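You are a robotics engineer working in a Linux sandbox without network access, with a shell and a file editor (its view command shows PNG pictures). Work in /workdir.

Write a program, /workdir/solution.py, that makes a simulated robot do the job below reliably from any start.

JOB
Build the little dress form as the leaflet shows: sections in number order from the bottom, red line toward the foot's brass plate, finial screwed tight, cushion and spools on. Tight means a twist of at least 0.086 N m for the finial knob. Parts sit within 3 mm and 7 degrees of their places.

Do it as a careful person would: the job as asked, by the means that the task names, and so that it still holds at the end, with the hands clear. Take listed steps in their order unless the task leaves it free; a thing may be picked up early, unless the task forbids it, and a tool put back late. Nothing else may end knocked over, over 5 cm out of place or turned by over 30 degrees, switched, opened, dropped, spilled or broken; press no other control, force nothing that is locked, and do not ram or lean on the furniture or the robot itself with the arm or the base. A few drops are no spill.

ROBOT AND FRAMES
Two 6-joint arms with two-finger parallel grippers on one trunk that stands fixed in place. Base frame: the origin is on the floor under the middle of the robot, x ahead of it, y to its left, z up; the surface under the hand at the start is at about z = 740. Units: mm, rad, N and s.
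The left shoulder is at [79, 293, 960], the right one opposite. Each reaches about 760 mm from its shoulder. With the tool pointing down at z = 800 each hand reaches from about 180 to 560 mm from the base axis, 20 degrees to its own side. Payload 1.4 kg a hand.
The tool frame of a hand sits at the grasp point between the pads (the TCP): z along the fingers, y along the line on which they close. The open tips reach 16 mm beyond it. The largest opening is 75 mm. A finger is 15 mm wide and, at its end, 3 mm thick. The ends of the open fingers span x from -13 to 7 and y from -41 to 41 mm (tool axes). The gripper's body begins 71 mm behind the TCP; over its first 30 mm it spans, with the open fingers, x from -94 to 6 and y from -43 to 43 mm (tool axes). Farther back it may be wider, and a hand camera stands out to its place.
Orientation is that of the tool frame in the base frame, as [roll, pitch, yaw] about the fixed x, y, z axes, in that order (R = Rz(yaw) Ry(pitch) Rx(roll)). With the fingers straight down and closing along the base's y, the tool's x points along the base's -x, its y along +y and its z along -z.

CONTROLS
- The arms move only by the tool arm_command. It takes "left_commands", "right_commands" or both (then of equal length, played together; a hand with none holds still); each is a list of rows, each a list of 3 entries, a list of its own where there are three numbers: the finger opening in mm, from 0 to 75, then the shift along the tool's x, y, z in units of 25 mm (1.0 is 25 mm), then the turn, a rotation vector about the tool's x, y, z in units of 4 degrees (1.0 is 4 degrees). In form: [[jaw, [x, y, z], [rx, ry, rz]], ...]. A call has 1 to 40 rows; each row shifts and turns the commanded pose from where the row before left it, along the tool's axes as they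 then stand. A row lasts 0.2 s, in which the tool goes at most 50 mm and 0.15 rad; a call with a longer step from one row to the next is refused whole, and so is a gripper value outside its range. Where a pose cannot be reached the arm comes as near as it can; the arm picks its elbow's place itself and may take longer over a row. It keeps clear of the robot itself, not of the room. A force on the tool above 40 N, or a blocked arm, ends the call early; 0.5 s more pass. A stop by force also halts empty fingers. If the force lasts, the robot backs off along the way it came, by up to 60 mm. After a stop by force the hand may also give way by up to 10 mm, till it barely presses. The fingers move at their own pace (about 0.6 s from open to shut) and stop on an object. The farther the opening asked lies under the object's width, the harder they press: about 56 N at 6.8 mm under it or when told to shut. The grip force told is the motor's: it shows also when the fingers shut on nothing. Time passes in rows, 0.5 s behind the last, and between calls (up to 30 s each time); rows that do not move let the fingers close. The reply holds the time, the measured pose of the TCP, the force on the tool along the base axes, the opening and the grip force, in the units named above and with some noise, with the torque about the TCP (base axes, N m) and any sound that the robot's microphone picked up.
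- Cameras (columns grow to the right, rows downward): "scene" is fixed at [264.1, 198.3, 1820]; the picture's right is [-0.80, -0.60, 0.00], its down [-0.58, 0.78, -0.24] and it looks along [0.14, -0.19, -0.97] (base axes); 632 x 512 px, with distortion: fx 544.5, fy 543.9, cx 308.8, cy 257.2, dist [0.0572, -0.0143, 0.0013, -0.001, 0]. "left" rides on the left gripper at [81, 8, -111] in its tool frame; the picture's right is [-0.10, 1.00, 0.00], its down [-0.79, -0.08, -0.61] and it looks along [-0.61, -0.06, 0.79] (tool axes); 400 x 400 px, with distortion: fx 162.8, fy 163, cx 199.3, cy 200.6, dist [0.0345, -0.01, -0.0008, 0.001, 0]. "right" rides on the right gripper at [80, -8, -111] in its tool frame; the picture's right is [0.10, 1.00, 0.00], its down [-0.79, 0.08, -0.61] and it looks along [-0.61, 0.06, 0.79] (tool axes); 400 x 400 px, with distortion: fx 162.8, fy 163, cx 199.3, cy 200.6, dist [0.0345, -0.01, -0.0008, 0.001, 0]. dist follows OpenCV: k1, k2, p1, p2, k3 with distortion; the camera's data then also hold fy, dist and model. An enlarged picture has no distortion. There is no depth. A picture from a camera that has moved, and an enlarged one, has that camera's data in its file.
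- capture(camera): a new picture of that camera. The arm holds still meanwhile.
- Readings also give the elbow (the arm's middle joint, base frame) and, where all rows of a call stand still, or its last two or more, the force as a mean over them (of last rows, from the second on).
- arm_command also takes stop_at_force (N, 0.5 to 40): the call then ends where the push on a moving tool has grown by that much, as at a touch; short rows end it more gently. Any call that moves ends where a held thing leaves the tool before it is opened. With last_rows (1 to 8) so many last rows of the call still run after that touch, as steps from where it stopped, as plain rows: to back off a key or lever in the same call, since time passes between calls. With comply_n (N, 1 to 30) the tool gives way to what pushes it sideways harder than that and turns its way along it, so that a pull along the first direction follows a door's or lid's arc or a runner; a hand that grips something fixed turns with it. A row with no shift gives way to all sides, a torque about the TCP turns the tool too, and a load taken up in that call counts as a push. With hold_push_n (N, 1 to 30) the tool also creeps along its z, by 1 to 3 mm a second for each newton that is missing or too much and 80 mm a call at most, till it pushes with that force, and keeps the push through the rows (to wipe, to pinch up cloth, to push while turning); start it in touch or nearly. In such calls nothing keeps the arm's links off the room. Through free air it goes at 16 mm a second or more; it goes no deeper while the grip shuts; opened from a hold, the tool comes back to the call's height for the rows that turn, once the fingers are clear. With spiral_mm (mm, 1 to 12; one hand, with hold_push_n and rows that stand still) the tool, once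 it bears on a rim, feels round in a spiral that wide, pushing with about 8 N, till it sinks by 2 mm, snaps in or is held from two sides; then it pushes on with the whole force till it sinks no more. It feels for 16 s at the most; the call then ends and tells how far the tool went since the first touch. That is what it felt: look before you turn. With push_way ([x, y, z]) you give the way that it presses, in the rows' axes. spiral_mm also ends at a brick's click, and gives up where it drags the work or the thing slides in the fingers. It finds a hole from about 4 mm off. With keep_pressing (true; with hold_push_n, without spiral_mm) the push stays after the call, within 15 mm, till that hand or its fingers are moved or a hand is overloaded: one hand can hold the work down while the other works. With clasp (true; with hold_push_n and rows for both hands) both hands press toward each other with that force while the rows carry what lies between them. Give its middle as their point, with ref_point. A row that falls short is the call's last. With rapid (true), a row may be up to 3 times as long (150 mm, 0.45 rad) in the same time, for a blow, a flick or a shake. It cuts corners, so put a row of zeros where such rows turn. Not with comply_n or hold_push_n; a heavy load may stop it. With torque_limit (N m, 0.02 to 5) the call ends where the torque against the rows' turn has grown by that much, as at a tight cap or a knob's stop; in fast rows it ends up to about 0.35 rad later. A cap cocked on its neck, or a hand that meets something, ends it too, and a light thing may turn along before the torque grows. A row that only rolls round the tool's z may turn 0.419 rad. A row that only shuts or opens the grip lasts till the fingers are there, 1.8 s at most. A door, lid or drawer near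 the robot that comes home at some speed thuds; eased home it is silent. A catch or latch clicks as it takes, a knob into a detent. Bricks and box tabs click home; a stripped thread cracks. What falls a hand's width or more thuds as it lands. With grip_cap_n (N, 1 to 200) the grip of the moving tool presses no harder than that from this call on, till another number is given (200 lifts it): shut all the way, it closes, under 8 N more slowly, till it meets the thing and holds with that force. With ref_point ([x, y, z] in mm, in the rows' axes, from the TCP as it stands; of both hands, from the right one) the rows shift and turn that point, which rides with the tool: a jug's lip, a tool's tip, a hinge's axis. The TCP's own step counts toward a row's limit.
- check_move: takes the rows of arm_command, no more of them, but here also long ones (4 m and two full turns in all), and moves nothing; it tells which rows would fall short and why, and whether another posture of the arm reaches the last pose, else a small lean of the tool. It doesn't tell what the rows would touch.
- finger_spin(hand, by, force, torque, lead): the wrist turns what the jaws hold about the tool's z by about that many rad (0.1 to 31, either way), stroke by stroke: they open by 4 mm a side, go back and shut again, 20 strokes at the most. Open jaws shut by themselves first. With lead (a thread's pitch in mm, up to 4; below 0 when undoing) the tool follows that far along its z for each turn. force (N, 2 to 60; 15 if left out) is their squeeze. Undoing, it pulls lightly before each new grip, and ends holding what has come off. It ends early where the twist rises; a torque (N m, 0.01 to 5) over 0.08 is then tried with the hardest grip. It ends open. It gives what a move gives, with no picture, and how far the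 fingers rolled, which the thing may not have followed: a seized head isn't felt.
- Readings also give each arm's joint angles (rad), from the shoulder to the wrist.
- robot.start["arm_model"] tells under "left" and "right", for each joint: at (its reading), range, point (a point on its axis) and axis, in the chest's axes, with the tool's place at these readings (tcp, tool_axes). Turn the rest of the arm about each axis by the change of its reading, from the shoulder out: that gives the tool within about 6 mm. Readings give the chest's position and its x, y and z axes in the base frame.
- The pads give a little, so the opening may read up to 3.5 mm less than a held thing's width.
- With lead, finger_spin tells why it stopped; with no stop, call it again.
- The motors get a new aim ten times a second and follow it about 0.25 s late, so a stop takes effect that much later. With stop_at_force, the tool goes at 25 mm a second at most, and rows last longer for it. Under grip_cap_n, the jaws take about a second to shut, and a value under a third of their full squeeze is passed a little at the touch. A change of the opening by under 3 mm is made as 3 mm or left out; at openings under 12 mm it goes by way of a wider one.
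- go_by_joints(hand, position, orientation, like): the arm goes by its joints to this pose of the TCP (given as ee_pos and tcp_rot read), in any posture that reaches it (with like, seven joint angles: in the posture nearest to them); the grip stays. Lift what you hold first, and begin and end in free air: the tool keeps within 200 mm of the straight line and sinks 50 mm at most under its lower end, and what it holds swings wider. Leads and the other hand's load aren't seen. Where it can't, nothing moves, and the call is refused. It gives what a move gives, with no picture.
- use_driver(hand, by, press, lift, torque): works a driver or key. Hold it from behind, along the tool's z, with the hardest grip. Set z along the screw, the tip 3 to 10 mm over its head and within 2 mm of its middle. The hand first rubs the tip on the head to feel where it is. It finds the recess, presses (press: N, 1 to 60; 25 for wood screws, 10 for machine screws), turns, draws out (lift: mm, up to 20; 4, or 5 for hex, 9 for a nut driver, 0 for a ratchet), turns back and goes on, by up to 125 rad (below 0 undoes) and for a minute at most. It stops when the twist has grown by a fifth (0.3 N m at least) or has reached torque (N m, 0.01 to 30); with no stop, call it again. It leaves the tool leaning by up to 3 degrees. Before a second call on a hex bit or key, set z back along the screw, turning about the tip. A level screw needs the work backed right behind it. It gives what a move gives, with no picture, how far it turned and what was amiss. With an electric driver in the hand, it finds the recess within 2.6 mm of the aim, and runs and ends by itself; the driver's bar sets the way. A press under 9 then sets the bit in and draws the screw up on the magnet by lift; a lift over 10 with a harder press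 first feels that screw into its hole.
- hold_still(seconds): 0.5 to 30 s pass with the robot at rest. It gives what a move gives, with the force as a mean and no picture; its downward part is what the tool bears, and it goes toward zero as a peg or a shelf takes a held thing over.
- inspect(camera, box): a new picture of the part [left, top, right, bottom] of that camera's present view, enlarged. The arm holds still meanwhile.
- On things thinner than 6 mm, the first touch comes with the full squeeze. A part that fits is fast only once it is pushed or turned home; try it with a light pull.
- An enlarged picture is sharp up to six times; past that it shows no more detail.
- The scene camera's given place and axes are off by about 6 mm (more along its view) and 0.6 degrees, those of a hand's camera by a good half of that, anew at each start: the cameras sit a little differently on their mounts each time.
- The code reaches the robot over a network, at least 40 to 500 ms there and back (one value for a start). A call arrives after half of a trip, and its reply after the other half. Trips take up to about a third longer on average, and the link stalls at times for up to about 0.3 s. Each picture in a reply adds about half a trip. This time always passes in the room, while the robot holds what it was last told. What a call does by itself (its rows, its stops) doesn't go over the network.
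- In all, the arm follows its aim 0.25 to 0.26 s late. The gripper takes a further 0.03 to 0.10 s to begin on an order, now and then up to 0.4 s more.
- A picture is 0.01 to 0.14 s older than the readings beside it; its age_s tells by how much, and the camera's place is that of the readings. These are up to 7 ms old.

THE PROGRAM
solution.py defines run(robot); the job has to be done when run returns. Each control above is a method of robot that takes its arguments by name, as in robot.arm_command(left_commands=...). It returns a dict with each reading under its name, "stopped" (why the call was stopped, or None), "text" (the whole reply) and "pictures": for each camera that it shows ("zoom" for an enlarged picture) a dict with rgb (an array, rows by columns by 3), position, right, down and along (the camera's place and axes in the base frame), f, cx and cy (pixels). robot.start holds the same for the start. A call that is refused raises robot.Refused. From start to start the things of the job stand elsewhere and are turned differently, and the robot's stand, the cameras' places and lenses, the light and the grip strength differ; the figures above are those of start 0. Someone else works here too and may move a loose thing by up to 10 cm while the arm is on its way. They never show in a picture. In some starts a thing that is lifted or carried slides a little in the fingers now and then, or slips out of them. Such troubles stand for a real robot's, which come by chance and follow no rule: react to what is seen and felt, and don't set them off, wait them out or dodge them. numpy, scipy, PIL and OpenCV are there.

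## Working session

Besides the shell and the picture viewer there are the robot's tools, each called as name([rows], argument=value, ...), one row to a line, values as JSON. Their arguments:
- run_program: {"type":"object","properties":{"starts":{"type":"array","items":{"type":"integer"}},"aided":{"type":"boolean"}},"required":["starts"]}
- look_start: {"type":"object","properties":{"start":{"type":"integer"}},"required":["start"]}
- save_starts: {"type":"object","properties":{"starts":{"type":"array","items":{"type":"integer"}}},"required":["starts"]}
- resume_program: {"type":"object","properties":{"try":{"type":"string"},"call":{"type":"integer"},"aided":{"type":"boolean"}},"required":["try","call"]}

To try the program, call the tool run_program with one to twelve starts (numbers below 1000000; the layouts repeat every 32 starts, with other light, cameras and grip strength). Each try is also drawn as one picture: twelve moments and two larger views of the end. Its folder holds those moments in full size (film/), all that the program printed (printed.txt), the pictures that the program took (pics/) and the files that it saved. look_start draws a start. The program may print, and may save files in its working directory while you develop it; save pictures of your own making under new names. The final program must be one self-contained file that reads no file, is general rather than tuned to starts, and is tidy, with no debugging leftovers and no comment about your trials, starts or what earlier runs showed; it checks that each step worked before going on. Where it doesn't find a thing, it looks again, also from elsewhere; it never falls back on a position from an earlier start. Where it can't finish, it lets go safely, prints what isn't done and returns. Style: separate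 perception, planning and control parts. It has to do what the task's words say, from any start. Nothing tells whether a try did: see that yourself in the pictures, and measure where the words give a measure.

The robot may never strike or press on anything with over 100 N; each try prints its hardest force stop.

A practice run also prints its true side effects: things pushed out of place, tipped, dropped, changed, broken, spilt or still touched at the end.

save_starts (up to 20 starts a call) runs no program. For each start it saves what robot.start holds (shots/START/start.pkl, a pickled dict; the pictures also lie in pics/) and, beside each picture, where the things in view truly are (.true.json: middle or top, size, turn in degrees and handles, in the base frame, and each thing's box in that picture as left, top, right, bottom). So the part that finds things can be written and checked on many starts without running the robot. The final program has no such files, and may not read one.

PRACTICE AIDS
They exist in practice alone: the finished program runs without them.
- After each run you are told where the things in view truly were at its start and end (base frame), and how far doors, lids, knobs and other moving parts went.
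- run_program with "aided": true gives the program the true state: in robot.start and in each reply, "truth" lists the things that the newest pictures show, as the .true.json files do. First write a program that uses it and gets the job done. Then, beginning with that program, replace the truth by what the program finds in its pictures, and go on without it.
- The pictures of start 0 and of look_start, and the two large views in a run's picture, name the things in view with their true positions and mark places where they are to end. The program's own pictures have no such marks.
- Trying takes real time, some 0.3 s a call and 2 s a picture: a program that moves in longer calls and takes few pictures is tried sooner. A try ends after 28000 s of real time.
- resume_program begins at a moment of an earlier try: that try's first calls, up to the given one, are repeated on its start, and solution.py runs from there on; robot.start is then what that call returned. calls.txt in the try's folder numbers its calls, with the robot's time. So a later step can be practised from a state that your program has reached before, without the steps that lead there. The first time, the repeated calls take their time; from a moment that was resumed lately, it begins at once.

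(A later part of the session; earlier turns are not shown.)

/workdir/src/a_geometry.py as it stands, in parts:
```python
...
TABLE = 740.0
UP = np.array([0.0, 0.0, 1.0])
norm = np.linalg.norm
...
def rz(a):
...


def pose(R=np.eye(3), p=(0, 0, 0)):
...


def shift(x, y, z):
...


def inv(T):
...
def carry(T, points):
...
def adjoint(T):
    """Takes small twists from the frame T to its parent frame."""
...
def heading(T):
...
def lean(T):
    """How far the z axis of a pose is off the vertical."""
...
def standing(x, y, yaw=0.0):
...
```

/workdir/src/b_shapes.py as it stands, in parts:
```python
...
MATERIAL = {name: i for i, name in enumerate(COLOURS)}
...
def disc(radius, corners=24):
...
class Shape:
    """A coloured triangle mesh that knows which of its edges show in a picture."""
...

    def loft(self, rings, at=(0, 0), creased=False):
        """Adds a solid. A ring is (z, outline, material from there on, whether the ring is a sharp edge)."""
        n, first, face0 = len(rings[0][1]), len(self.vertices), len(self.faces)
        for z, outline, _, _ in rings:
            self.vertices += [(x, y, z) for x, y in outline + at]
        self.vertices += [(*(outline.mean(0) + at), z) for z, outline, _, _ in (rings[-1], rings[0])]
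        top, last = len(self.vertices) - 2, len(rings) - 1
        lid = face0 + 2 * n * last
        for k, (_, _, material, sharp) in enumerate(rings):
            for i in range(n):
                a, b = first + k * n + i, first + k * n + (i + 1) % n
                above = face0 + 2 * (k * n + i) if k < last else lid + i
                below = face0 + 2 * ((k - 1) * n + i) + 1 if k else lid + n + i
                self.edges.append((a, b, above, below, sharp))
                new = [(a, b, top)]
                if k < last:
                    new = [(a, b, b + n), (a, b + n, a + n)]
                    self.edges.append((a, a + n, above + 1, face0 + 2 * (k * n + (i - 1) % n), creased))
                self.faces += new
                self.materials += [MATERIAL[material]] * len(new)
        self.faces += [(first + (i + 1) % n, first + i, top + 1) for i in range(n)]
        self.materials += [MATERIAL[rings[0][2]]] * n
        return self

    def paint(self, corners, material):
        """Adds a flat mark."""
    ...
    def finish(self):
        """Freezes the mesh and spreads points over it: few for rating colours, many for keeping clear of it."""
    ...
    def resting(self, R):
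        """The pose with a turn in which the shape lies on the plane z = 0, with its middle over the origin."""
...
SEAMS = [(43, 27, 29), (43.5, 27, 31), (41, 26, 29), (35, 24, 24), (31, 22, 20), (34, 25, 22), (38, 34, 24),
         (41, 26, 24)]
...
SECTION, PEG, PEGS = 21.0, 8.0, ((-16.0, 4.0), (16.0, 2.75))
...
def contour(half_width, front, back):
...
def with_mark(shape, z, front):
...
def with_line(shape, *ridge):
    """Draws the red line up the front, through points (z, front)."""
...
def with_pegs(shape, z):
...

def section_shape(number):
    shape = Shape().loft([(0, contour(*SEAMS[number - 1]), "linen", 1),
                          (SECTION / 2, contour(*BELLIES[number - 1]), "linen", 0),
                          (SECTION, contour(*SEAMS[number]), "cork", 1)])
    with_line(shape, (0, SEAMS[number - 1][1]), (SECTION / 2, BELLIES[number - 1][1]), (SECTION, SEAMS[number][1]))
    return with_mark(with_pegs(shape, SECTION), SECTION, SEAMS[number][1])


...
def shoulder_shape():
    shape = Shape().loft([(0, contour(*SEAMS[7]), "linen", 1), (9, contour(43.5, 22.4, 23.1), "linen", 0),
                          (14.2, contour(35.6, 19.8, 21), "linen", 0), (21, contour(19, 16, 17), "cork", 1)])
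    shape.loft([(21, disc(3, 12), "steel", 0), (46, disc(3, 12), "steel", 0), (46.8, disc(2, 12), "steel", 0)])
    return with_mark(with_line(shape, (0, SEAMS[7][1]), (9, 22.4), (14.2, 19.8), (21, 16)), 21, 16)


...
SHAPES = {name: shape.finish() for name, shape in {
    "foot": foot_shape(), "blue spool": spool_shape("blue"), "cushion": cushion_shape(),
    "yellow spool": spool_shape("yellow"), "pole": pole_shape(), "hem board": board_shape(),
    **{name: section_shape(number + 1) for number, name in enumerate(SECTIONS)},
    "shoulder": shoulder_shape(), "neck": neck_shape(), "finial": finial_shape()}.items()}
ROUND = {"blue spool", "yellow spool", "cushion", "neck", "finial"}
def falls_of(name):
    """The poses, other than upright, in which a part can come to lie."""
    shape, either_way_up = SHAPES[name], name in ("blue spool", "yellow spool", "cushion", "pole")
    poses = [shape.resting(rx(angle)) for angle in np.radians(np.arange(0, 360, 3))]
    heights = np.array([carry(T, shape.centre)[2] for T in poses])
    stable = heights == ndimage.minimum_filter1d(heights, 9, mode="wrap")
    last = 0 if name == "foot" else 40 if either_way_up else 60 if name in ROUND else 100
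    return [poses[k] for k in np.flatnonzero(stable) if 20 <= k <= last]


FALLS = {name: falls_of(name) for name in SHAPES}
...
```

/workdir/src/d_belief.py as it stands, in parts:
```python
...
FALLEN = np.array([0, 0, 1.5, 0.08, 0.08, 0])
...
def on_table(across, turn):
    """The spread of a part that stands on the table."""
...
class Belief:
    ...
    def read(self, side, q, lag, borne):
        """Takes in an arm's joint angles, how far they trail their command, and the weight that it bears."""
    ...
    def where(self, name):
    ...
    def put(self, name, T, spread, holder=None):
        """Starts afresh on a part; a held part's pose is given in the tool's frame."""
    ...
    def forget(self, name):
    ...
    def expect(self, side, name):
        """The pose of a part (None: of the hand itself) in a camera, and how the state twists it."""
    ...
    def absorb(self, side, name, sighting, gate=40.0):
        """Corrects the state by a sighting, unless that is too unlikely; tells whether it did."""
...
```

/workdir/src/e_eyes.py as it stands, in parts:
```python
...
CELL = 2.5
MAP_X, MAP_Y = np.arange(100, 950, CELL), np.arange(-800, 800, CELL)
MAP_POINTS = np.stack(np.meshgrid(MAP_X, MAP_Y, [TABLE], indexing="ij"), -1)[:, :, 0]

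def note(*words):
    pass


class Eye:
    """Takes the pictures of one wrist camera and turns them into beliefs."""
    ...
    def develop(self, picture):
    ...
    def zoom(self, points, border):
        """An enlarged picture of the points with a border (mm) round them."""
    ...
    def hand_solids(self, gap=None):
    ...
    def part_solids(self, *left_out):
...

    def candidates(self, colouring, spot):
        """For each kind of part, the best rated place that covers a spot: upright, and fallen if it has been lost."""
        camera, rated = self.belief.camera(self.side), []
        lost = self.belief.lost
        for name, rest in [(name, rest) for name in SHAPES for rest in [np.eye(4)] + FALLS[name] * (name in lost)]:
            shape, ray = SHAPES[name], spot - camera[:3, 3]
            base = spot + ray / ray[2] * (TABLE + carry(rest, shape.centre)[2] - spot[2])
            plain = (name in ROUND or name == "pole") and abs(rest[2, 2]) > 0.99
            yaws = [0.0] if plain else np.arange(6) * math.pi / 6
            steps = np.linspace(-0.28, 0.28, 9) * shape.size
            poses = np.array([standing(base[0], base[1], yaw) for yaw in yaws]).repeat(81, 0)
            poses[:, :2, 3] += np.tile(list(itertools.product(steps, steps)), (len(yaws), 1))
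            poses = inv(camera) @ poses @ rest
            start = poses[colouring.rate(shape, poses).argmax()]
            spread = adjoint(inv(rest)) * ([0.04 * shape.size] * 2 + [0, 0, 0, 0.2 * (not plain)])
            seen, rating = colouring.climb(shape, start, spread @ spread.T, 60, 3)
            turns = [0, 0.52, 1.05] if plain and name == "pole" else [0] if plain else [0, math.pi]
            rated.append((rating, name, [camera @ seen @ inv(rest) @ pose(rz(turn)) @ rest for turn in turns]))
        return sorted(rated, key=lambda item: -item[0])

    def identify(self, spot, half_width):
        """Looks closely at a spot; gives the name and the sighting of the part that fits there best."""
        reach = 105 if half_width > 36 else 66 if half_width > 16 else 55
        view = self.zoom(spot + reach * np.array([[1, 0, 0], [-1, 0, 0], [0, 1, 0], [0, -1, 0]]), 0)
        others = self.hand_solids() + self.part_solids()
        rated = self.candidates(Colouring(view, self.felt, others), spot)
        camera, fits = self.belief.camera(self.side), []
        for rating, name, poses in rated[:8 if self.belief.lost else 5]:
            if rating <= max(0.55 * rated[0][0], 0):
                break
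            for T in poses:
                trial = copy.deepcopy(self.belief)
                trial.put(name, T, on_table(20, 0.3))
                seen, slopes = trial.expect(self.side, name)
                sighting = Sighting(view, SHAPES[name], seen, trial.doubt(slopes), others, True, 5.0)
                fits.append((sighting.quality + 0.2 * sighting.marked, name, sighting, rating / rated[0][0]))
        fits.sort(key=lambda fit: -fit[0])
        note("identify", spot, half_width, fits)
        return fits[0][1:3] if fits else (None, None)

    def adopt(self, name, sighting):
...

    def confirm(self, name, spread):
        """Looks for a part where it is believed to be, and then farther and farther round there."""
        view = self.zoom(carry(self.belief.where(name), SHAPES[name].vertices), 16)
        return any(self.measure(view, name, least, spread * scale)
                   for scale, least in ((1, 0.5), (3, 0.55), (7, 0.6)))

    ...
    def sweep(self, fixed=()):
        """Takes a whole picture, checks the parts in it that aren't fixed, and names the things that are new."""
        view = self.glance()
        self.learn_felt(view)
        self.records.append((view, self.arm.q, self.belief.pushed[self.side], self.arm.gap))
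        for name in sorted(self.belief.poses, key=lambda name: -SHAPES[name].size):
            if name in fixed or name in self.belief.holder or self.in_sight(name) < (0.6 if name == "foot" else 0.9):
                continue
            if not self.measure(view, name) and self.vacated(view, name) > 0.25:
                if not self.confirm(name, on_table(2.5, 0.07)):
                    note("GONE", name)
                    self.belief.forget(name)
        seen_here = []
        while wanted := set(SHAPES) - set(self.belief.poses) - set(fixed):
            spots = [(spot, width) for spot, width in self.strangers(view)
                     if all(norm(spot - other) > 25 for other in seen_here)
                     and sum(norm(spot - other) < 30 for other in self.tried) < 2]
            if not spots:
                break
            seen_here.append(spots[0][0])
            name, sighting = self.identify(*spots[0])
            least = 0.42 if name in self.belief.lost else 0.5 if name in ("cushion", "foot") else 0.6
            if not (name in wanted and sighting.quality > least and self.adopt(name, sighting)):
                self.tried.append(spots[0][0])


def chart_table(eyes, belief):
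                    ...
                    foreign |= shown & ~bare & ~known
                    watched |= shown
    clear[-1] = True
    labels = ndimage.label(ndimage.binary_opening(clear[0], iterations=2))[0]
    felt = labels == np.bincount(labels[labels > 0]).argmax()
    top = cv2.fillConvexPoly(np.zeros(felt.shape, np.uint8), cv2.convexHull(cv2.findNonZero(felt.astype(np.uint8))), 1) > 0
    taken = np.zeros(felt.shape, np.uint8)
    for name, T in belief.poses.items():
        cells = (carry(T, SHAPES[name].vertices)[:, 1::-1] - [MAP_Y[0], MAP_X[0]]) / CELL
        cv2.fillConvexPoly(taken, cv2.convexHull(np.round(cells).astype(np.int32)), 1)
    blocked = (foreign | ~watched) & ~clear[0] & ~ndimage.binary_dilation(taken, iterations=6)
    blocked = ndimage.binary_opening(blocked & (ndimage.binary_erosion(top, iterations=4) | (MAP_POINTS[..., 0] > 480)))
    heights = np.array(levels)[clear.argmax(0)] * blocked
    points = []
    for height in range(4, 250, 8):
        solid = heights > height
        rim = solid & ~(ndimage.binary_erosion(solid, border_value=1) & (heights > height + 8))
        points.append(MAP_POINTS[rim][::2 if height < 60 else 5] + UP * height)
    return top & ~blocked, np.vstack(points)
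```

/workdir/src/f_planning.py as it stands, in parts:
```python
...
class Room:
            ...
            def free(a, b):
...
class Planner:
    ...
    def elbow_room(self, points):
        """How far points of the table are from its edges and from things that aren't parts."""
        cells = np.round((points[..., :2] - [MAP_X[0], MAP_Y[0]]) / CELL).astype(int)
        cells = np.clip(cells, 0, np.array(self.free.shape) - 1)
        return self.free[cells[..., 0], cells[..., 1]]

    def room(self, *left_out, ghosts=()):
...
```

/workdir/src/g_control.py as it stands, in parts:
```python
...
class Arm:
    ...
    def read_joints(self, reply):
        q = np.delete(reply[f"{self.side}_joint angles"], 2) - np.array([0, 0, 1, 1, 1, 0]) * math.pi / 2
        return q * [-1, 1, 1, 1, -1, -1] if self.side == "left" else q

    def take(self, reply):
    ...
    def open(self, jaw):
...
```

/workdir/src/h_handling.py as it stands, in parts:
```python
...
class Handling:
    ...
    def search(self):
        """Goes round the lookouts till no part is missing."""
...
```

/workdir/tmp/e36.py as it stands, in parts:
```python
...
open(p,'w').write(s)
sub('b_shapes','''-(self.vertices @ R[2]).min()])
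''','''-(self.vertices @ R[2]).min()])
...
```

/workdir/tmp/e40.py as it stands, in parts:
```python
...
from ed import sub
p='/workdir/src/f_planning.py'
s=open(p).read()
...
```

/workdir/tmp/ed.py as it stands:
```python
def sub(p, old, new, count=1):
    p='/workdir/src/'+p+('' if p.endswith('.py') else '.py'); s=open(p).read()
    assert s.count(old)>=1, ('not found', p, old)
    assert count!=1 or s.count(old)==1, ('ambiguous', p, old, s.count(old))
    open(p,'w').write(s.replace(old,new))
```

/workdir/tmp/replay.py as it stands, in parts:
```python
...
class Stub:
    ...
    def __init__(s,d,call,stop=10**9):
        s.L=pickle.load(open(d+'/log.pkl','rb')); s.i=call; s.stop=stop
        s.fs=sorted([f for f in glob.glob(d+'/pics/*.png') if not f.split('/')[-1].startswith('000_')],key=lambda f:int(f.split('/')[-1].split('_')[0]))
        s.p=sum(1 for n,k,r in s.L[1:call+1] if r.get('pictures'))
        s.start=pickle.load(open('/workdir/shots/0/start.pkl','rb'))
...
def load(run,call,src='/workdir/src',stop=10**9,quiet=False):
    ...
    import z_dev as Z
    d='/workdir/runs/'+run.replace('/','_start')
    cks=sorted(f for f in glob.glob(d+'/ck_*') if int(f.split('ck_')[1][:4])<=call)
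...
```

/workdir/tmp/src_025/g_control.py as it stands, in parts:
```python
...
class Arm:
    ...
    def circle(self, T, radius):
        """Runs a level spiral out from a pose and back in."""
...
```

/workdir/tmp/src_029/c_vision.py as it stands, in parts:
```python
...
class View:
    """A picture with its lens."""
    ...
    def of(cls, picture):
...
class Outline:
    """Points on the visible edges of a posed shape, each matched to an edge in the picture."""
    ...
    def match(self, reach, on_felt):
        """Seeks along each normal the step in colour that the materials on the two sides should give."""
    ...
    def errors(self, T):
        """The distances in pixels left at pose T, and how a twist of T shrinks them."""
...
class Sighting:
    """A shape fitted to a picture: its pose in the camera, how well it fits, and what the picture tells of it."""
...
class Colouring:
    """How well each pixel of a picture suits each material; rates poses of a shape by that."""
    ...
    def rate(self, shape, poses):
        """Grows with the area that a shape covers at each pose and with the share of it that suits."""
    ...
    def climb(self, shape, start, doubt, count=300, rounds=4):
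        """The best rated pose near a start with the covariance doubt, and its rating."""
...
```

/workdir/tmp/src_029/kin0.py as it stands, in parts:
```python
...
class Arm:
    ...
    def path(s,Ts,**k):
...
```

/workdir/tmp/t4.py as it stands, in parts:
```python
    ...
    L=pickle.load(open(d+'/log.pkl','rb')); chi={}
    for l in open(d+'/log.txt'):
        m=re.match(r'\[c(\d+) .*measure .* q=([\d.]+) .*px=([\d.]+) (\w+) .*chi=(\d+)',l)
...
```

View /workdir/tmp/o.png

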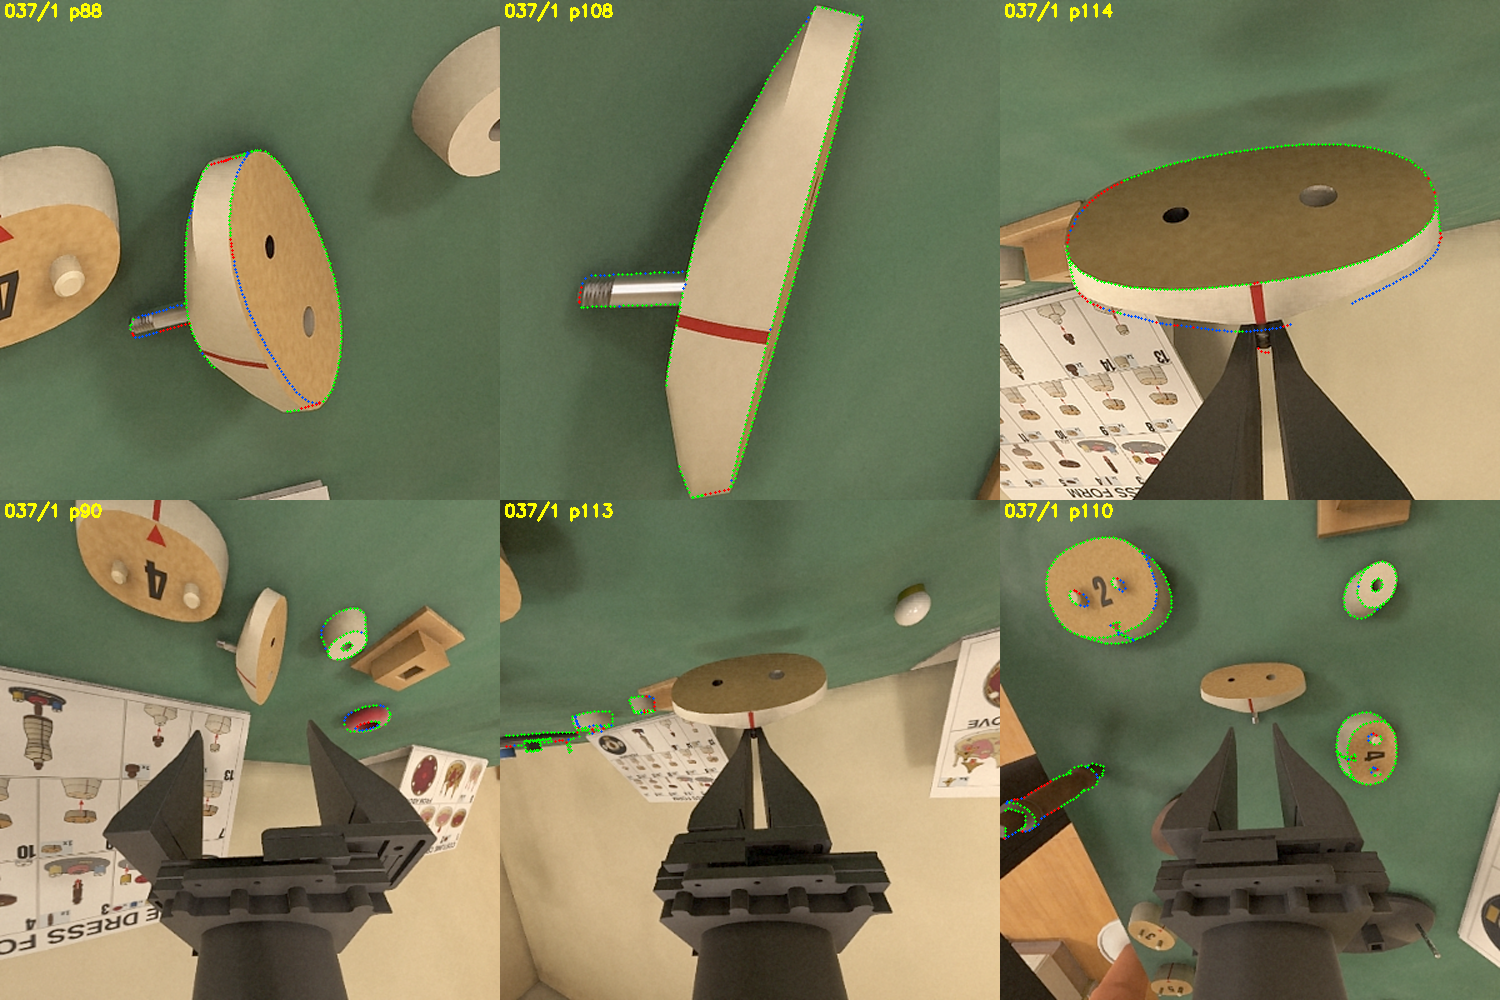

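```bash
cd /workdir; cp -r src tmp/src_037; cat > tmp/e42.py <<'EOF'
import sys; sys.path.insert(0,'/workdir/tmp')
from ed import sub
sub('b_shapes','''    def loft(self, rings, at=(0, 0), creased=False):
''','''    def loft(self, rings, at=(0, 0), underside=None):
''')
sub('b_shapes','''face0 + 2 * (k * n + (i - 1) % n), creased))''','''face0 + 2 * (k * n + (i - 1) % n), False))''')
sub('b_shapes','''        self.materials += [MATERIAL[rings[0][2]]] * n
''','''        self.materials += [MATERIAL[underside or rings[0][2]]] * n
''')
sub('b_shapes','''def section_shape(number):
''','''def with_holes(shape):
    for x, r in PEGS:
        shape.paint([(x + u, v, -0.02) for u, v in disc(r + 0.4, 12)[::-1]], "hole")
    return shape


def section_shape(number):
''')
sub('b_shapes','''(SECTION, contour(*SEAMS[number]), "cork", 1)])
''','''(SECTION, contour(*SEAMS[number]), "cork", 1)], underside="cork")
''')
sub('b_shapes','''    return with_mark(with_pegs(shape, SECTION), SECTION, SEAMS[number][1])''','''    return with_mark(with_pegs(with_holes(shape), SECTION), SECTION, SEAMS[number][1])''')
sub('b_shapes','''(14.2, contour(35.6, 19.8, 21), "linen", 0), (21, contour(19, 16, 17), "cork", 1)])
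''','''(14.2, contour(35.6, 19.8, 21), "linen", 0), (21, contour(19, 16, 17), "cork", 1)],
                         underside="cork")
''')
sub('b_shapes','''    return with_mark(with_line(shape, (0, SEAMS[7][1])''','''    return with_mark(with_line(with_holes(shape), (0, SEAMS[7][1])''')
sub('b_shapes','''    return [poses[k] for k in np.flatnonzero(stable) if 20 <= k <= last]
''','''    return [poses[k][:3, :3] for k in np.flatnonzero(stable) if 20 <= k <= last]
''')
sub('b_shapes','''"""The poses, other than upright, in which a part can come to lie."""''','''"""The attitudes, other than upright, in which a part can come to lie."""''')
s=open('/workdir/src/e_eyes.py').read()
a=s.index('    def candidates(self'); b=s.index('    def confirm(self')
s=s[:a]+'''    def candidates(self, colouring, spot):
        """For each kind of part, the best rated place in which it stands over a spot, with its turns there."""
        camera, rated = self.belief.camera(self.side), []
        for name, shape in SHAPES.items():
            ray = spot - camera[:3, 3]
            base = spot + ray / ray[2] * (TABLE + shape.centre[2] - spot[2])
            plain = name in ROUND or name == "pole"
            yaws = [0.0] if plain else np.arange(6) * math.pi / 6
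            steps = np.linspace(-0.28, 0.28, 9) * shape.size
            poses = np.array([standing(base[0], base[1], yaw) for yaw in yaws]).repeat(81, 0)
            poses[:, :2, 3] += np.tile(list(itertools.product(steps, steps)), (len(yaws), 1))
            poses = inv(camera) @ poses
            start = poses[colouring.rate(shape, poses).argmax()]
            doubt = np.diag([0.04 * shape.size] * 2 + [0, 0, 0, 0.2 * (not plain)]) ** 2
            seen, rating = colouring.climb(shape, start, doubt, 60, 3)
            turns = [0, 0.52, 1.05] if name == "pole" else [0] if plain else [0, math.pi]
            rated.append((rating, name, [camera @ seen @ pose(rz(turn)) for turn in turns]))
        return sorted(rated, key=lambda item: -item[0])

    def tumbles(self, colouring, name, spot, reach):
        """For each way in which a dropped part may lie or lean, its best rated pose on whatever is round a spot."""
        shape, random, camera = SHAPES[name], np.random.default_rng(0), self.belief.camera(self.side)
        ground, count, rated = relief(self.belief), int(300 + 100 * (reach / shape.size) ** 2), []
        for rest, yaw in itertools.product([np.eye(3)] + FALLS[name], np.arange(6) * math.tau / 6):
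            leans = random.normal(size=(count, 3)) * random.choice([0.02, 0.3], (count, 1)) * [1, 1, 0]
            yaws = np.outer(yaw + random.uniform(-0.55, 0.55, count), UP)
            poses = np.tile(np.eye(4), (count, 1, 1))
            poses[:, :3, :3] = (Rotation.from_rotvec(leans) * Rotation.from_rotvec(yaws)).as_matrix() @ rest
            poses[:, :3, 3] = spot + random.normal(size=(count, 3)) * reach / 2 - poses[:, :3, :3] @ shape.centre
            points = shape.patches @ poses[:, :3, :3].transpose(0, 2, 1) + poses[:, None, :3, 3]
            poses[:, 2, 3] += (ground[cells_of(points)] - points[..., 2]).max(1)
            poses = inv(camera) @ poses
            start = poses[colouring.rate(shape, poses).argmax()]
            lever = adjoint(shift(*shape.centre)) * ([0.05 * shape.size] * 3 + [0.2] * 3)
            seen, rating = colouring.climb(shape, start, lever @ lever.T, 120, 5)
            rated.append((rating, name, [camera @ seen]))
        return sorted(rated, key=lambda item: -item[0])

    def best_fit(self, view, rated, spread):
        """Of the well rated poses of parts, the name and the sighting of the one whose edges fit best."""
        others, fits = self.hand_solids() + self.part_solids(), [(0.0, None, None)]
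        for rating, name, poses in rated:
            for T in poses * (rating > max(0.55 * rated[0][0], 0)):
                trial = copy.deepcopy(self.belief)
                trial.put(name, T, spread)
                seen, slopes = trial.expect(self.side, name)
                on_felt = carry(T, SHAPES[name].middle)[2] < TABLE + 60
                sighting = Sighting(view, SHAPES[name], seen, trial.doubt(slopes), others, on_felt, 5.0)
                fits.append((sighting.quality + 0.2 * sighting.marked, name, sighting))
        note("identify", [(*fit, 0) for fit in sorted(fits[1:], key=lambda fit: -fit[0])])
        return max(fits, key=lambda fit: fit[0])

    def identify(self, spot, half_width, wanted):
        """Looks closely at a spot, and takes a wanted part that is there into the belief; tells whether it did."""
        reach = 105 if half_width > 36 else 66 if half_width > 16 else 55
        view = self.zoom(spot + reach * np.array([[1, 0, 0], [-1, 0, 0], [0, 1, 0], [0, -1, 0]]), 0)
        colouring = Colouring(view, self.felt, self.hand_solids() + self.part_solids())
        note("spot", spot, half_width)
        fit, name, sighting = self.best_fit(view, self.candidates(colouring, spot)[:5], on_table(20, 0.3))
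        if name not in wanted or sighting.quality < (0.5 if name in ("cushion", "foot") else 0.6):
            fit = 0.0
        if fit < 0.85 and any(self.hunt(view, lost, spot, reach / 2, fit + 0.05) for lost in wanted & self.belief.lost):
            return True
        return fit > 0 and self.adopt(name, sighting)

    def hunt(self, view, name, spot, reach, least=0.0):
        """Seeks a lost part in any attitude round a spot; tells whether it is now in the belief."""
        colouring = Colouring(view, self.felt, self.hand_solids() + self.part_solids("foot"))
        fit, _, sighting = self.best_fit(view, self.tumbles(colouring, name, spot, reach)[:10], TUMBLED)
        return fit > max(least, 0.55) and sighting.support > 40 and self.adopt(name, sighting, lean_allowed=True)

    def adopt(self, name, sighting, lean_allowed=False):
        """Takes a newly seen part into the belief: on the table, unless it is clearly above that."""
        camera, shape = self.belief.camera(self.side), SHAPES[name]
        T = camera @ sighting.pose
        level = lean(T) < 0.1 or not lean_allowed
        rest = shape.resting(rz(heading(T)) if level else T[:3, :3])
        ray = T[:3, 3] - camera[:3, 3]
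        rest[:3, 3] = camera[:3, 3] + ray * (TABLE + rest[2, 3] - camera[2, 3]) / ray[2]
        if lean_allowed and T[2, 3] > rest[2, 3] + 8:
            self.belief.put(name, T, TUMBLED)
        else:
            self.belief.put(name, rest, on_table(30, 0.3) + FALLEN * (not level))
        if not self.belief.absorb(self.side, name, sighting):
            self.belief.forget(name)
        return name in self.belief.poses

'''+s[b:]
a=s.index('            name, sighting = self.identify(*spots[0])'); b=s.index('                self.tried.append(spots[0][0])')
s=s[:a]+'            if not self.identify(*spots[0], wanted):\n'+s[b:]
s=s.replace('''

def note(*words):
    pass
''','''
# How unsure the first guess at a part is that may lie in any attitude.
TUMBLED = np.array([10.0, 10.0, 10.0, 0.2, 0.2, 0.2])


def note(*words):
    pass


def cells_of(points):
    """The map's rows and columns under points."""
    cells = np.round((points[..., :2] - [MAP_X[0], MAP_Y[0]]) / CELL).astype(int)
    return tuple(np.moveaxis(np.clip(cells, 0, [len(MAP_X) - 1, len(MAP_Y) - 1]), -1, 0))


def relief(belief):
    """A map of how high the table and the known parts are."""
    heights = np.full(MAP_POINTS.shape[:2], TABLE)
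    for name in set(belief.poses) - set(belief.holder):
        points = carry(belief.where(name), SHAPES[name].skin)
        np.maximum.at(heights, cells_of(points), points[:, 2])
    return ndimage.grey_closing(heights, 5)
''')
open('/workdir/src/e_eyes.py','w').write(s)
sub('f_planning','''        cells = np.round((points[..., :2] - [MAP_X[0], MAP_Y[0]]) / CELL).astype(int)
        cells = np.clip(cells, 0, np.array(self.free.shape) - 1)
        return self.free[cells[..., 0], cells[..., 1]]
''','''        return self.free[cells_of(points)]
''')
sub('e_eyes','''        cells = (carry(T, SHAPES[name].vertices)[:, 1::-1] - [MAP_Y[0], MAP_X[0]]) / CELL
        cv2.fillConvexPoly(taken, cv2.convexHull(np.round(cells).astype(np.int32)), 1)
''','''        cells = np.column_stack(cells_of(carry(T, SHAPES[name].vertices))[::-1])
        cv2.fillConvexPoly(taken, cv2.convexHull(cells.astype(np.int32)), 1)
''')
EOF
python3 tmp/e42.py; grep -n "FALLS\|creased" src/[a-j]_*.py
cat > tmp/t45.py <<'EOF'
import sys,time; sys.path.insert(0,'/workdir/tmp')
from replay import *
run,call=sys.argv[1],int(sys.argv[2])
job,r,Z=load(run,call)
t=time.process_time()
try: job.search()
except Done as e: print('DONE',e)
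except Z.Setback as e: print(e)
print('cpu',time.process_time()-t)
for n in sys.argv[3:]:
    if n in job.belief.poses: T=job.belief.where(n); print(n,Z.carry(T,Z.SHAPES[n].middle),np.degrees(Z.lean(T)))
EOF
python3 tmp/t45.py 037/1 366 finial | grep -v measure | cut -c1-200| head -20;  python3 tmp/t45.py 037/3 268 "section 6" | grep -v measure| cut -c1-200 | head -50
```

```text
src/b_shapes.py:243:FALLS = {name: falls_of(name) for name in SHAPES}
src/e_eyes.py:188:        for rest, yaw in itertools.product([np.eye(3)] + FALLS[name], np.arange(6) * math.tau / 6):
[c371 p151 t585] spot [ 520.  -397.5  750. ] 11.882582 
[c272 p125 t342] spot [417.5 460.  750. ] 35.539047 Traceback (most recent call last):
  File "/workdir/tmp/t45.py", line 6, in <module>
    try: job.search()
         ~~~~~~~~~~^^
  File "/workdir/src/h_handling.py", line 107, in search
    self.look_round(side)
    ~~~~~~~~~~~~~~~^^^^^^
  File "/workdir/src/h_handling.py", line 90, in look_round
    self.eyes[side].sweep([*fixed, *self.built[1:]])
    ~~~~~~~~~~~~~~~~~~~~~^^^^^^^^^^^^^^^^^^^^^^^^^^^
  File "/workdir/src/e_eyes.py", line 284, in sweep
    if not self.identify(*spots[0], wanted):
           ~~~~~~~~~~~~~^^^^^^^^^^^^^^^^^^^
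  File "/workdir/src/e_eyes.py", line 223, in identify
    fit, name, sighting = self.best_fit(view, self.candidates(colouring, spot)[:5], on_table(20, 0.3))
                          ~~~~~~~~~~~~~^^^^^^^^^^^^^^^^^^^^^^^^^^^^^^^^^^^^^^^^^^^^^^^^^^^^^^^^^^^^^^^
  File "/workdir/src/e_eyes.py", line 207, in best_fit
    for T in poses * (rating > max(0.55 * rated[0][0], 0)):
             ~~~~~~^~~~~~~~~~~~~~~~~~~~~~~~~~~~~~~~~~~~~~~
TypeError: can't multiply sequence by non-int of type 'numpy.bool'
Traceback (most recent call last):
  File "/workdir/tmp/t45.py", line 6, in <module>
    try: job.search()
         ~~~~~~~~~~^^
  File "/workdir/src/h_handling.py", line 107, in search
    self.look_round(side)
    ~~~~~~~~~~~~~~~^^^^^^
  File "/workdir/src/h_handling.py", line 90, in look_round
    self.eyes[side].sweep([*fixed, *self.built[1:]])
    ~~~~~~~~~~~~~~~~~~~~~^^^^^^^^^^^^^^^^^^^^^^^^^^^
  File "/workdir/src/e_eyes.py", line 284, in sweep
    if not self.identify(*spots[0], wanted):
           ~~~~~~~~~~~~~^^^^^^^^^^^^^^^^^^^
  File "/workdir/src/e_eyes.py", line 223, in identify
    fit, name, sighting = self.best_fit(view, self.candidates(colouring, spot)[:5], on_table(20, 0.3))
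                          ~~~~~~~~~~~~~^^^^^^^^^^^^^^^^^^^^^^^^^^^^^^^^^^^^^^^^^^^^^^^^^^^^^^^^^^^^^^^
  File "/workdir/src/e_eyes.py", line 207, in best_fit
    for T in poses * (rating > max(0.55 * rated[0][0], 0)):
             ~~~~~~^~~~~~~~~~~~~~~~~~~~~~~~~~~~~~~~~~~~~~~
TypeError: can't multiply sequence by non-int of type 'numpy.bool'
```

```bash
cd /workdir; python3 - <<'EOF'
import sys; sys.path.insert(0,'/workdir/tmp')
from ed import sub
sub('e_eyes','''            for T in poses * (rating > max(0.55 * rated[0][0], 0)):
''','''            if rating <= max(0.55 * rated[0][0], 0):
                break
            for T in poses:
''')
EOF
cat > tmp/t46.py <<'EOF'
"""re-run identify on the logged zooms of a run:  t46.py 037/1 first_call last_call [x y]  (only spots near x y)"""
import sys,time,re; sys.path.insert(0,'/workdir/tmp')
from replay import *
import copy
run,c0,c1=sys.argv[1],int(sys.argv[2]),int(sys.argv[3]); near=[float(v) for v in sys.argv[4:6]]
d='/workdir/runs/'+run.replace('/','_start')
job,r,Z=load(run,c0); stub=r.robot; B=copy.deepcopy(job.belief.__dict__)
ims=[]
for l in open(d+'/log.txt'):
    m=re.match(r'\[c(\d+) p(\d+) t\d+\] (identify|spot) \[(.*?)\] ([\d.]+)',l)
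    if not m or not c0<=int(m[1])<=c1: continue
    c,p=int(m[1]),int(m[2]); spot=np.array([float(v) for v in m[4].split()]); w=float(m[5])
    if near and np.linalg.norm(spot[:2]-near)>50: continue
    job.belief.__dict__.update(copy.deepcopy(B))
    side=stub.L[c][1]['camera']; eye=job.eyes[side]; arm=job.arms[side]
    last=next(x for n,k,x in stub.L[c::-1] if side+'_joint angles' in x); arm.aim=arm.read_joints(last); arm.take(last)
    pic=dict(stub.L[c][2]['pictures']['zoom']); pic['rgb']=cv2.imread(stub.fs[p-1])[:,:,::-1].copy()
    eye.zoom=lambda *a: eye.develop(pic); r.n,r.pic=c,p
    wanted=set(Z.SHAPES)-set(job.belief.poses); t=time.process_time()
    ok=eye.identify(spot,w,wanted)
    im=cv2.resize(pic['rgb'][:,:,::-1],(400,400)).copy()
    for n in wanted&set(job.belief.poses):
        T=job.belief.where(n); print('   ->',n,Z.carry(T,Z.SHAPES[n].middle),'lean %.0f'%np.degrees(Z.lean(T)),'cpu %.1f'%(time.process_time()-t))
        view=Z.View.of(pic); o=Z.Outline(view,Z.SHAPES[n],job.belief.expect(side,n)[0],[],2,True)
        for u,v in o.pixels: cv2.circle(im,(int(u),int(v)),1,(0,255,0),-1)
    ims.append(im)
ims=ims[:12]
while len(ims)%4: ims.append(np.zeros_like(ims[0]))
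cv2.imwrite('/workdir/tmp/o.png',np.vstack([np.hstack(ims[i:i+4]) for i in range(0,len(ims),4)]))
EOF
python3 tmp/t46.py 037/1 366 600 520 -400 | cut -c1-200| head -40;  python3 tmp/t46.py 037/3 137 209 515 -320 | cut -c1-200| head -20;  python3 tmp/t46.py 037/1 167 203 620 175 | cut -c1-200| head -20;python3 tmp/t46.py 037/3 268 520 600 305 | cut -c1-200 | head -50
```

```text
[c371 p151 t0] spot [ 520.  -397.5  750. ] 11.88 
[c371 p151 t0] identify finial 0.18 r0.00 
[c371 p151 t0] identify finial 0.64 r0.00 | finial 0.59 r0.00 | finial 0.31 r0.00 | finial 0.28 r0.00 
   -> finial [ 521.1 -398.9  751.1] lean 113 cpu 0.5
[c385 p159 t0] spot [ 527.5 -397.5  750. ] 9.07 
[c385 p159 t0] identify finial 0.18 r0.00 
[c385 p159 t0] identify finial 0.54 r0.00 | finial 0.52 r0.00 | finial 0.31 r0.00 | finial 0.24 r0.00 
[c520 p219 t0] spot [ 525.  -397.5  750. ] 9.94 
[c520 p219 t0] identify finial 0.17 r0.00 
[c520 p219 t0] identify finial 0.58 r0.00 | finial 0.52 r0.00 | finial 0.49 r0.00 | finial 0.26 r0.00 
   -> finial [ 521.2 -400.7  747.5] lean 108 cpu 0.8
[c525 p221 t0] spot [ 527.5 -397.5  750. ] 9.22 
[c525 p221 t0] identify finial 0.10 r0.00 
[c525 p221 t0] identify finial 0.57 r0.00 | finial 0.56 r0.00 | finial 0.24 r0.00 | finial 0.14 r0.00 
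   -> finial [ 520.4 -399.8  750.7] lean 113 cpu 0.8
[c555 p234 t0] spot [ 530.  -397.5  750. ] 10.90 
[c555 p234 t0] identify finial 0.11 r0.00 
[c555 p234 t0] identify finial 0.63 r0.00 | finial 0.62 r0.00 | finial 0.19 r0.00 | finial 0.17 r0.00 
   -> finial [ 518.4 -399.2  754.8] lean 137 cpu 0.7
[c559 p236 t0] spot [ 527.5 -397.5  750. ] 10.71 
[c559 p236 t0] identify finial 0.13 r0.00 
[c559 p236 t0] identify finial 0.69 r0.00 | finial 0.67 r0.00 | finial 0.29 r0.00 | finial 0.21 r0.00 
   -> finial [ 522.3 -397.5  748.6] lean 130 cpu 0.6
[c141 p67 t0] spot [ 520.  -317.5  750. ] 11.70 
[c141 p67 t0] identify finial 0.24 r0.00 
[c141 p67 t0] identify finial 0.65 r0.00 | finial 0.63 r0.00 | finial 0.22 r0.00 | finial 0.20 r0.00 
   -> finial [ 515.3 -319.2  750.8] lean 121 cpu 0.5
[c147 p70 t0] spot [ 520.  -317.5  750. ] 9.06 
[c147 p70 t0] identify finial 0.13 r0.00 
[c147 p70 t0] identify finial 0.69 r0.00 | finial 0.68 r0.00 | finial 0.58 r0.00 | finial 0.24 r0.00 
   -> finial [ 516.1 -320.6  747.6] lean 96 cpu 0.7
[c209 p101 t0] spot [ 517.5 -320.   750. ] 14.46 
[c209 p101 t0] identify finial 0.21 r0.00 
[c209 p101 t0] identify finial 0.72 r0.00 | finial 0.60 r0.00 | finial 0.50 r0.00 | finial 0.37 r0.00 
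   -> finial [ 513.6 -319.1  752.1] lean 114 cpu 0.7
[c190 p81 t0] spot [615. 185. 750.] 28.07 
[c190 p81 t0] identify section 7 0.23 r0.00 | section 7 0.18 r0.00 | section 1 0.15 r0.00 | section 1 0.14 r0.00 
[c190 p81 t0] identify shoulder 1.03 r0.00 | shoulder 1.03 r0.00 | shoulder 0.81 r0.00 | shoulder 0.44 r0.00 
   -> shoulder [616.1 177.3 755. ] lean 119 cpu 1.1
[c203 p88 t0] spot [617.5 190.  750. ] 20.15 
[c203 p88 t0] identify section 4 0.15 r0.00 | section 5 0.14 r0.00 | section 5 0.12 r0.00 | shoulder 0.10 r0.00 
[c203 p88 t0] identify shoulder 1.03 r0.00 | shoulder 1.03 r0.00 | shoulder 0.60 r0.00 | shoulder 0.59 r0.00 
   -> shoulder [616.3 175.8 755.4] lean 119 cpu 0.8
[c280 p133 t0] spot [602.5 302.5 750. ] 34.90 
[c280 p133 t0] identify shoulder 0.28 r0.00 | section 4 0.23 r0.00 | section 5 0.23 r0.00 | section 7 0.21 r0.00 
[c280 p133 t0] identify section 6 0.97 r0.00 | section 6 0.96 r0.00 | section 6 0.96 r0.00 | section 6 0.52 r0.00 
   -> section 6 [591.9 308.8 756.8] lean 166 cpu 1.1
[c290 p141 t0] spot [600.  302.5 750. ] 34.86 
[c290 p141 t0] identify shoulder 0.29 r0.00 | section 7 0.25 r0.00 | section 3 0.22 r0.00 | section 4 0.22 r0.00 
[c290 p141 t0] identify section 6 0.97 r0.00 | section 6 0.97 r0.00 | section 6 0.97 r0.00 | section 6 0.50 r0.00 
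   -> section 6 [591.9 308.5 756.3] lean 166 cpu 1.0
[c341 p161 t0] spot [602.5 317.5 750. ] 29.49 
[c341 p161 t0] identify section 3 0.23 r0.00 | section 2 0.21 r0.00 | section 4 0.20 r0.00 | section 4 0.20 r0.00 
[c341 p161 t0] identify section 6 0.99 r0.00 | section 6 0.99 r0.00 | section 6 0.99 r0.00 | section 6 0.36 r0.00 
   -> section 6 [588.8 307.4 756.2] lean 166 cpu 1.0
[c385 p179 t0] spot [600. 315. 750.] 29.39 
[c385 p179 t0] identify section 3 0.23 r0.00 | section 2 0.22 r0.00 | section 7 0.19 r0.00 | section 4 0.19 r0.00 
[c385 p179 t0] identify section 6 0.98 r0.00 | section 6 0.98 r0.00 | section 6 0.97 r0.00 | section 6 0.37 r0.00 
   -> section 6 [589.1 307.6 756.2] lean 166 cpu 1.1
[c407 p192 t0] spot [600. 305. 750.] 34.22 
[c407 p192 t0] identify section 5 0.26 r0.00 | shoulder 0.26 r0.00 | section 4 0.23 r0.00 | section 3 0.22 r0.00 
[c407 p192 t0] identify section 6 0.96 r0.00 | section 6 0.96 r0.00 | section 6 0.95 r0.00 | section 6 0.43 r0.00 
   -> section 6 [590.4 308.4 755.8] lean 166 cpu 0.9
[c413 p195 t0] spot [597.5 305.  750. ] 31.34 
[c413 p195 t0] identify section 3 0.27 r0.00 | section 3 0.24 r0.00 | section 6 0.22 r0.00 | section 4 0.18 r0.00 
[c413 p195 t0] identify section 6 0.94 r0.00 | section 6 0.93 r0.00 | section 6 0.93 r0.00 | section 6 0.40 r0.00 
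   -> section 6 [590.7 308.4 755.8] lean 166 cpu 1.2
[c456 p222 t0] spot [602.5 305.  750. ] 35.22 
[c456 p222 t0] identify shoulder 0.26 r0.00 | section 7 0.24 r0.00 | shoulder 0.20 r0.00 | section 3 0.20 r0.00 
[c456 p222 t0] identify section 6 0.96 r0.00 | section 6 0.95 r0.00 | section 6 0.95 r0.00 | section 6 0.50 r0.00 
   -> section 6 [591.4 309.1 756.6] lean 166 cpu 1.3
[c467 p231 t0] spot [600.  302.5 750. ] 35.54 
[c467 p231 t0] identify shoulder 0.29 r0.00 | section 7 0.24 r0.00 | section 3 0.23 r0.00 | section 3 0.23 r0.00 
[c467 p231 t0] identify section 6 0.97 r0.00 | section 6 0.97 r0.00 | section 6 0.97 r0.00 | section 6 0.48 r0.00 
   -> section 6 [591.8 308.9 756.4] lean 166 cpu 1.0
[c519 p251 t0] spot [600. 315. 750.] 29.94 
[c519 p251 t0] identify section 3 0.25 r0.00 | section 7 0.25 r0.00 | section 4 0.20 r0.00 | section 2 0.19 r0.00 
[c519 p251 t0] identify section 6 0.99 r0.00 | section 6 0.99 r0.00 | section 6 0.98 r0.00 | section 6 0.35 r0.00 
   -> section 6 [588.3 308.  756.3] lean 166 cpu 1.0
```

```bash
cd /workdir; python3 - <<'EOF'
import glob,cv2,numpy as np
def pic(run,i):
    d='/workdir/runs/'+run.replace('/','_start')
    fs=sorted([f for f in glob.glob(d+'/pics/*.png') if not f.split('/')[-1].startswith('000_')],key=lambda f:int(f.split('/')[-1].split('_')[0]))
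    return cv2.imread(fs[i-1])
ims=[]
for run,i in [('037/1',159),('037/1',151),('037/1',135),('037/1',137),('037/1',143),('037/1',145),('037/3',102),('037/3',104)]:
    im=pic(run,i); im=(255*(im/255.)**0.7).astype(np.uint8)
    if i in (159,151): im=cv2.resize(im[130:290,120:280],(400,400),interpolation=cv2.INTER_CUBIC)
    ims.append(im)
cv2.imwrite('tmp/o.png',np.vstack([np.hstack(ims[:4]),np.hstack(ims[4:])]))
EOF
```

```text
(no output)
```

View /workdir/tmp/o.png

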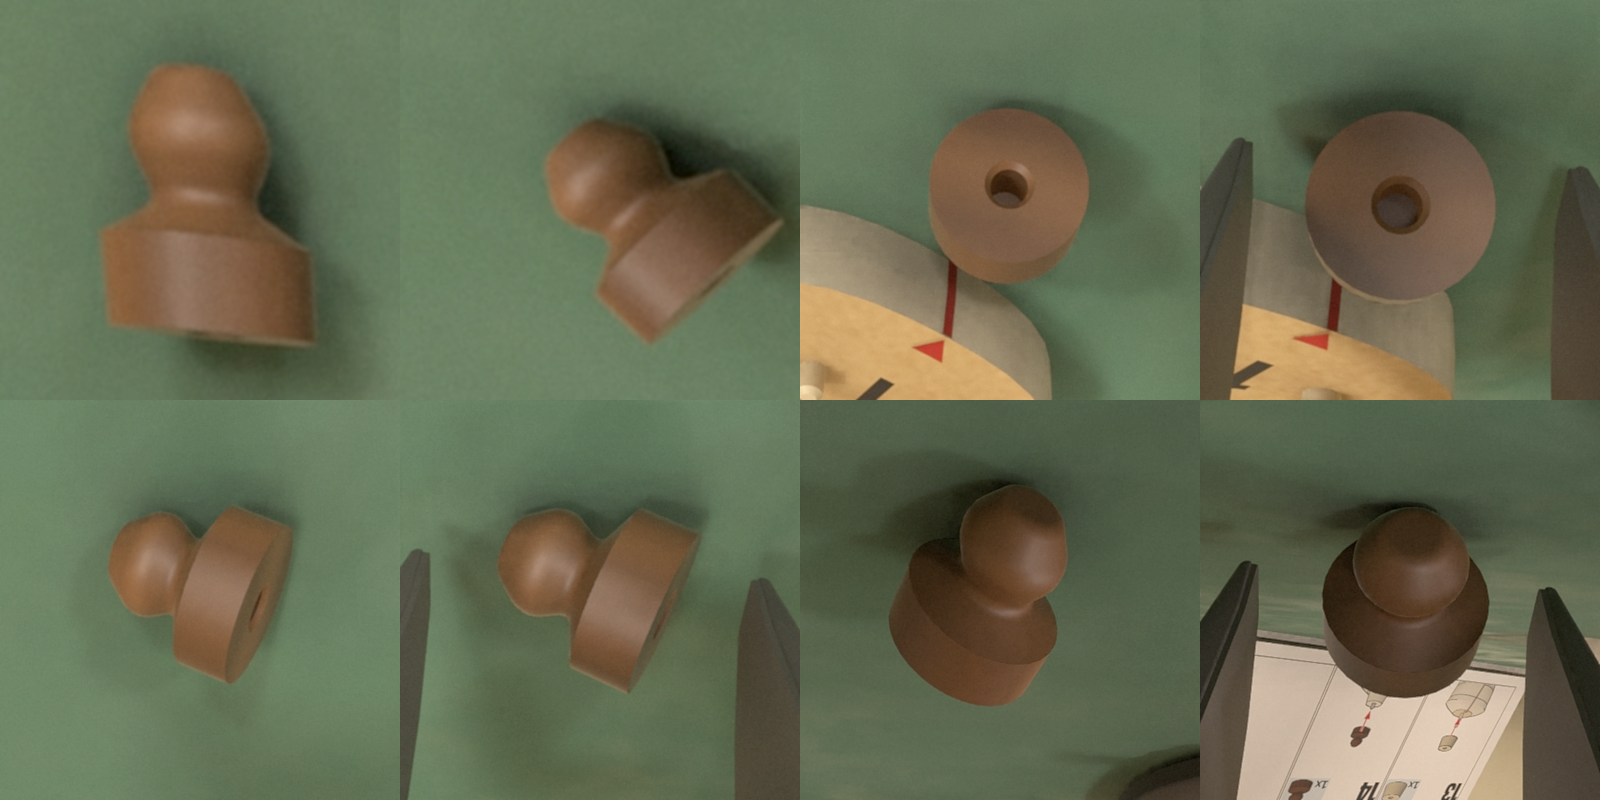

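```bash
cd /workdir; cat > tmp/t47.py <<'EOF'
import sys,time,re; sys.path.insert(0,'/workdir/tmp')
from replay import *
import copy
from scipy.optimize import minimize
views=[]
for run,c0,ps in [('037/1',323,[135,137]),('037/1',344,[143,145]),('037/1',366,[151,159]),('037/3',209,[102,104]),('037/3',236,[110])]:
    job,r,Z=load(run,c0,quiet=True); stub=r.robot; B=copy.deepcopy(job.belief.__dict__)
    calls=[i for i,(n,k,x) in enumerate(stub.L) if i and x.get('pictures')]
    for p in ps:
        c=calls[p-1]; job.belief.__dict__.update(copy.deepcopy(B))
        side=stub.L[c][1]['camera']; eye=job.eyes[side]; arm=job.arms[side]
        last=next(x for n,k,x in stub.L[c::-1] if side+'_joint angles' in x); arm.aim=arm.read_joints(last); arm.take(last)
        pic=dict(stub.L[c][2]['pictures']['zoom']); pic['rgb']=cv2.imread(stub.fs[p-1])[:,:,::-1].copy()
        view=eye.develop(pic)
        if 'finial' in job.belief.poses: spot=job.belief.where('finial')[:3,3]; job.belief.forget('finial')
        else: spot=np.array([521,-400,750.]) if run=='037/1' else np.array([497,-322,750.])
        col=Z.Colouring(view,eye.felt,eye.hand_solids()+eye.part_solids())
        fit,_,s=eye.best_fit(view,eye.tumbles(col,'finial',spot,20)[:10],Z.TUMBLED)
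        print(run,p,fit); views.append([view,s.pose,eye.hand_solids()+eye.part_solids()])
def shape(x):
    z1,r2,z2,r3,z3,r4,z4,r5,z5,r6,z6=x
    return Z.Shape().loft([(0,Z.disc(14),'dark wood',1),(z1,Z.disc(14),'wood',1)]+[(z,Z.disc(r),'wood',0) for r,z in ((r2,z2),(r3,z3),(r4,z4),(r5,z5),(r6,z6))]).finish()
D=np.diag([5,5,5,.2,.2,.2])**2
def refit(x):
    S=shape(x); q=[]
    for v in views:
        s=Z.Sighting(v[0],S,v[1],D,v[2],True,2.0); v[1]=s.pose; q.append(s.quality)
    return np.array(q)
def cost(x):
    S=shape(x); tot=0
    for v in views:
        o=Z.Outline(v[0],S,v[1],v[2],6,True); e,sl=o.errors(v[1]); px=v[1][2,3]/v[0].focal[0]
        w=o.strength/(1+(e*px/0.5)**2); st=np.linalg.solve((sl.T*w)@sl+np.eye(6)*[.01,.01,.01,1,1,1],(sl.T*w)@e); e=(e-sl@st)*px
        tot+=(o.strength*np.log1p((e/0.2)**2)).sum()/o.strength.sum()
    return tot
x=np.array([10,7,13,7,15,9,20,8,24,4,28.])
for it in range(3):
    refit(x); print(np.round(refit(x),2).tolist(),cost(x))
    for step in (0.4,0.15):
        best=cost(x)
        for i in range(len(x)):
            for sg in (1,-1):
                while True:
                    y=x.copy(); y[i]+=sg*step; c=cost(y)
                    if c<best: x,best=y,c
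                    else: break
    print(np.round(x,2).tolist(),best)
print(np.round(refit(x),2).tolist())
EOF
python3 tmp/t47.py
```

```text
037/1 135 0.9045543857581194
037/1 137 1.049160869992762
037/1 143 0.7655484253399328
037/1 145 0.7512150807232008
037/1 151 0.6748588855713914
037/1 159 0.596068571541569
037/3 102 0.4515007553886334
037/3 104 0.8192000906908902
037/3 110 0.8917793036556335
[0.91, 0.72, 0.81, 0.78, 0.67, 0.57, 0.42, 0.81, 0.92] 4.795102414626078
[10.15, 8.1, 13.15, 6.75, 15.0, 9.4, 20.3, 8.3, 23.85, 4.95, 28.0] 3.872185846039156
[0.88, 0.91, 0.84, 0.8, 0.72, 0.7, 0.42, 0.83, 0.95] 4.331506800395828
[10.15, 7.7, 13.15, 6.75, 15.0, 9.4, 20.3, 8.45, 23.45, 5.1, 28.0] 4.254310006786649
[0.88, 0.91, 0.85, 0.8, 0.73, 0.67, 0.39, 0.82, 0.91] 4.202815178975685
[10.3, 7.55, 13.3, 6.75, 15.4, 9.4, 20.3, 8.45, 23.45, 5.1, 28.0] 4.132410008628722
[0.89, 0.91, 0.84, 0.81, 0.74, 0.6, 0.43, 0.81, 0.93]
```

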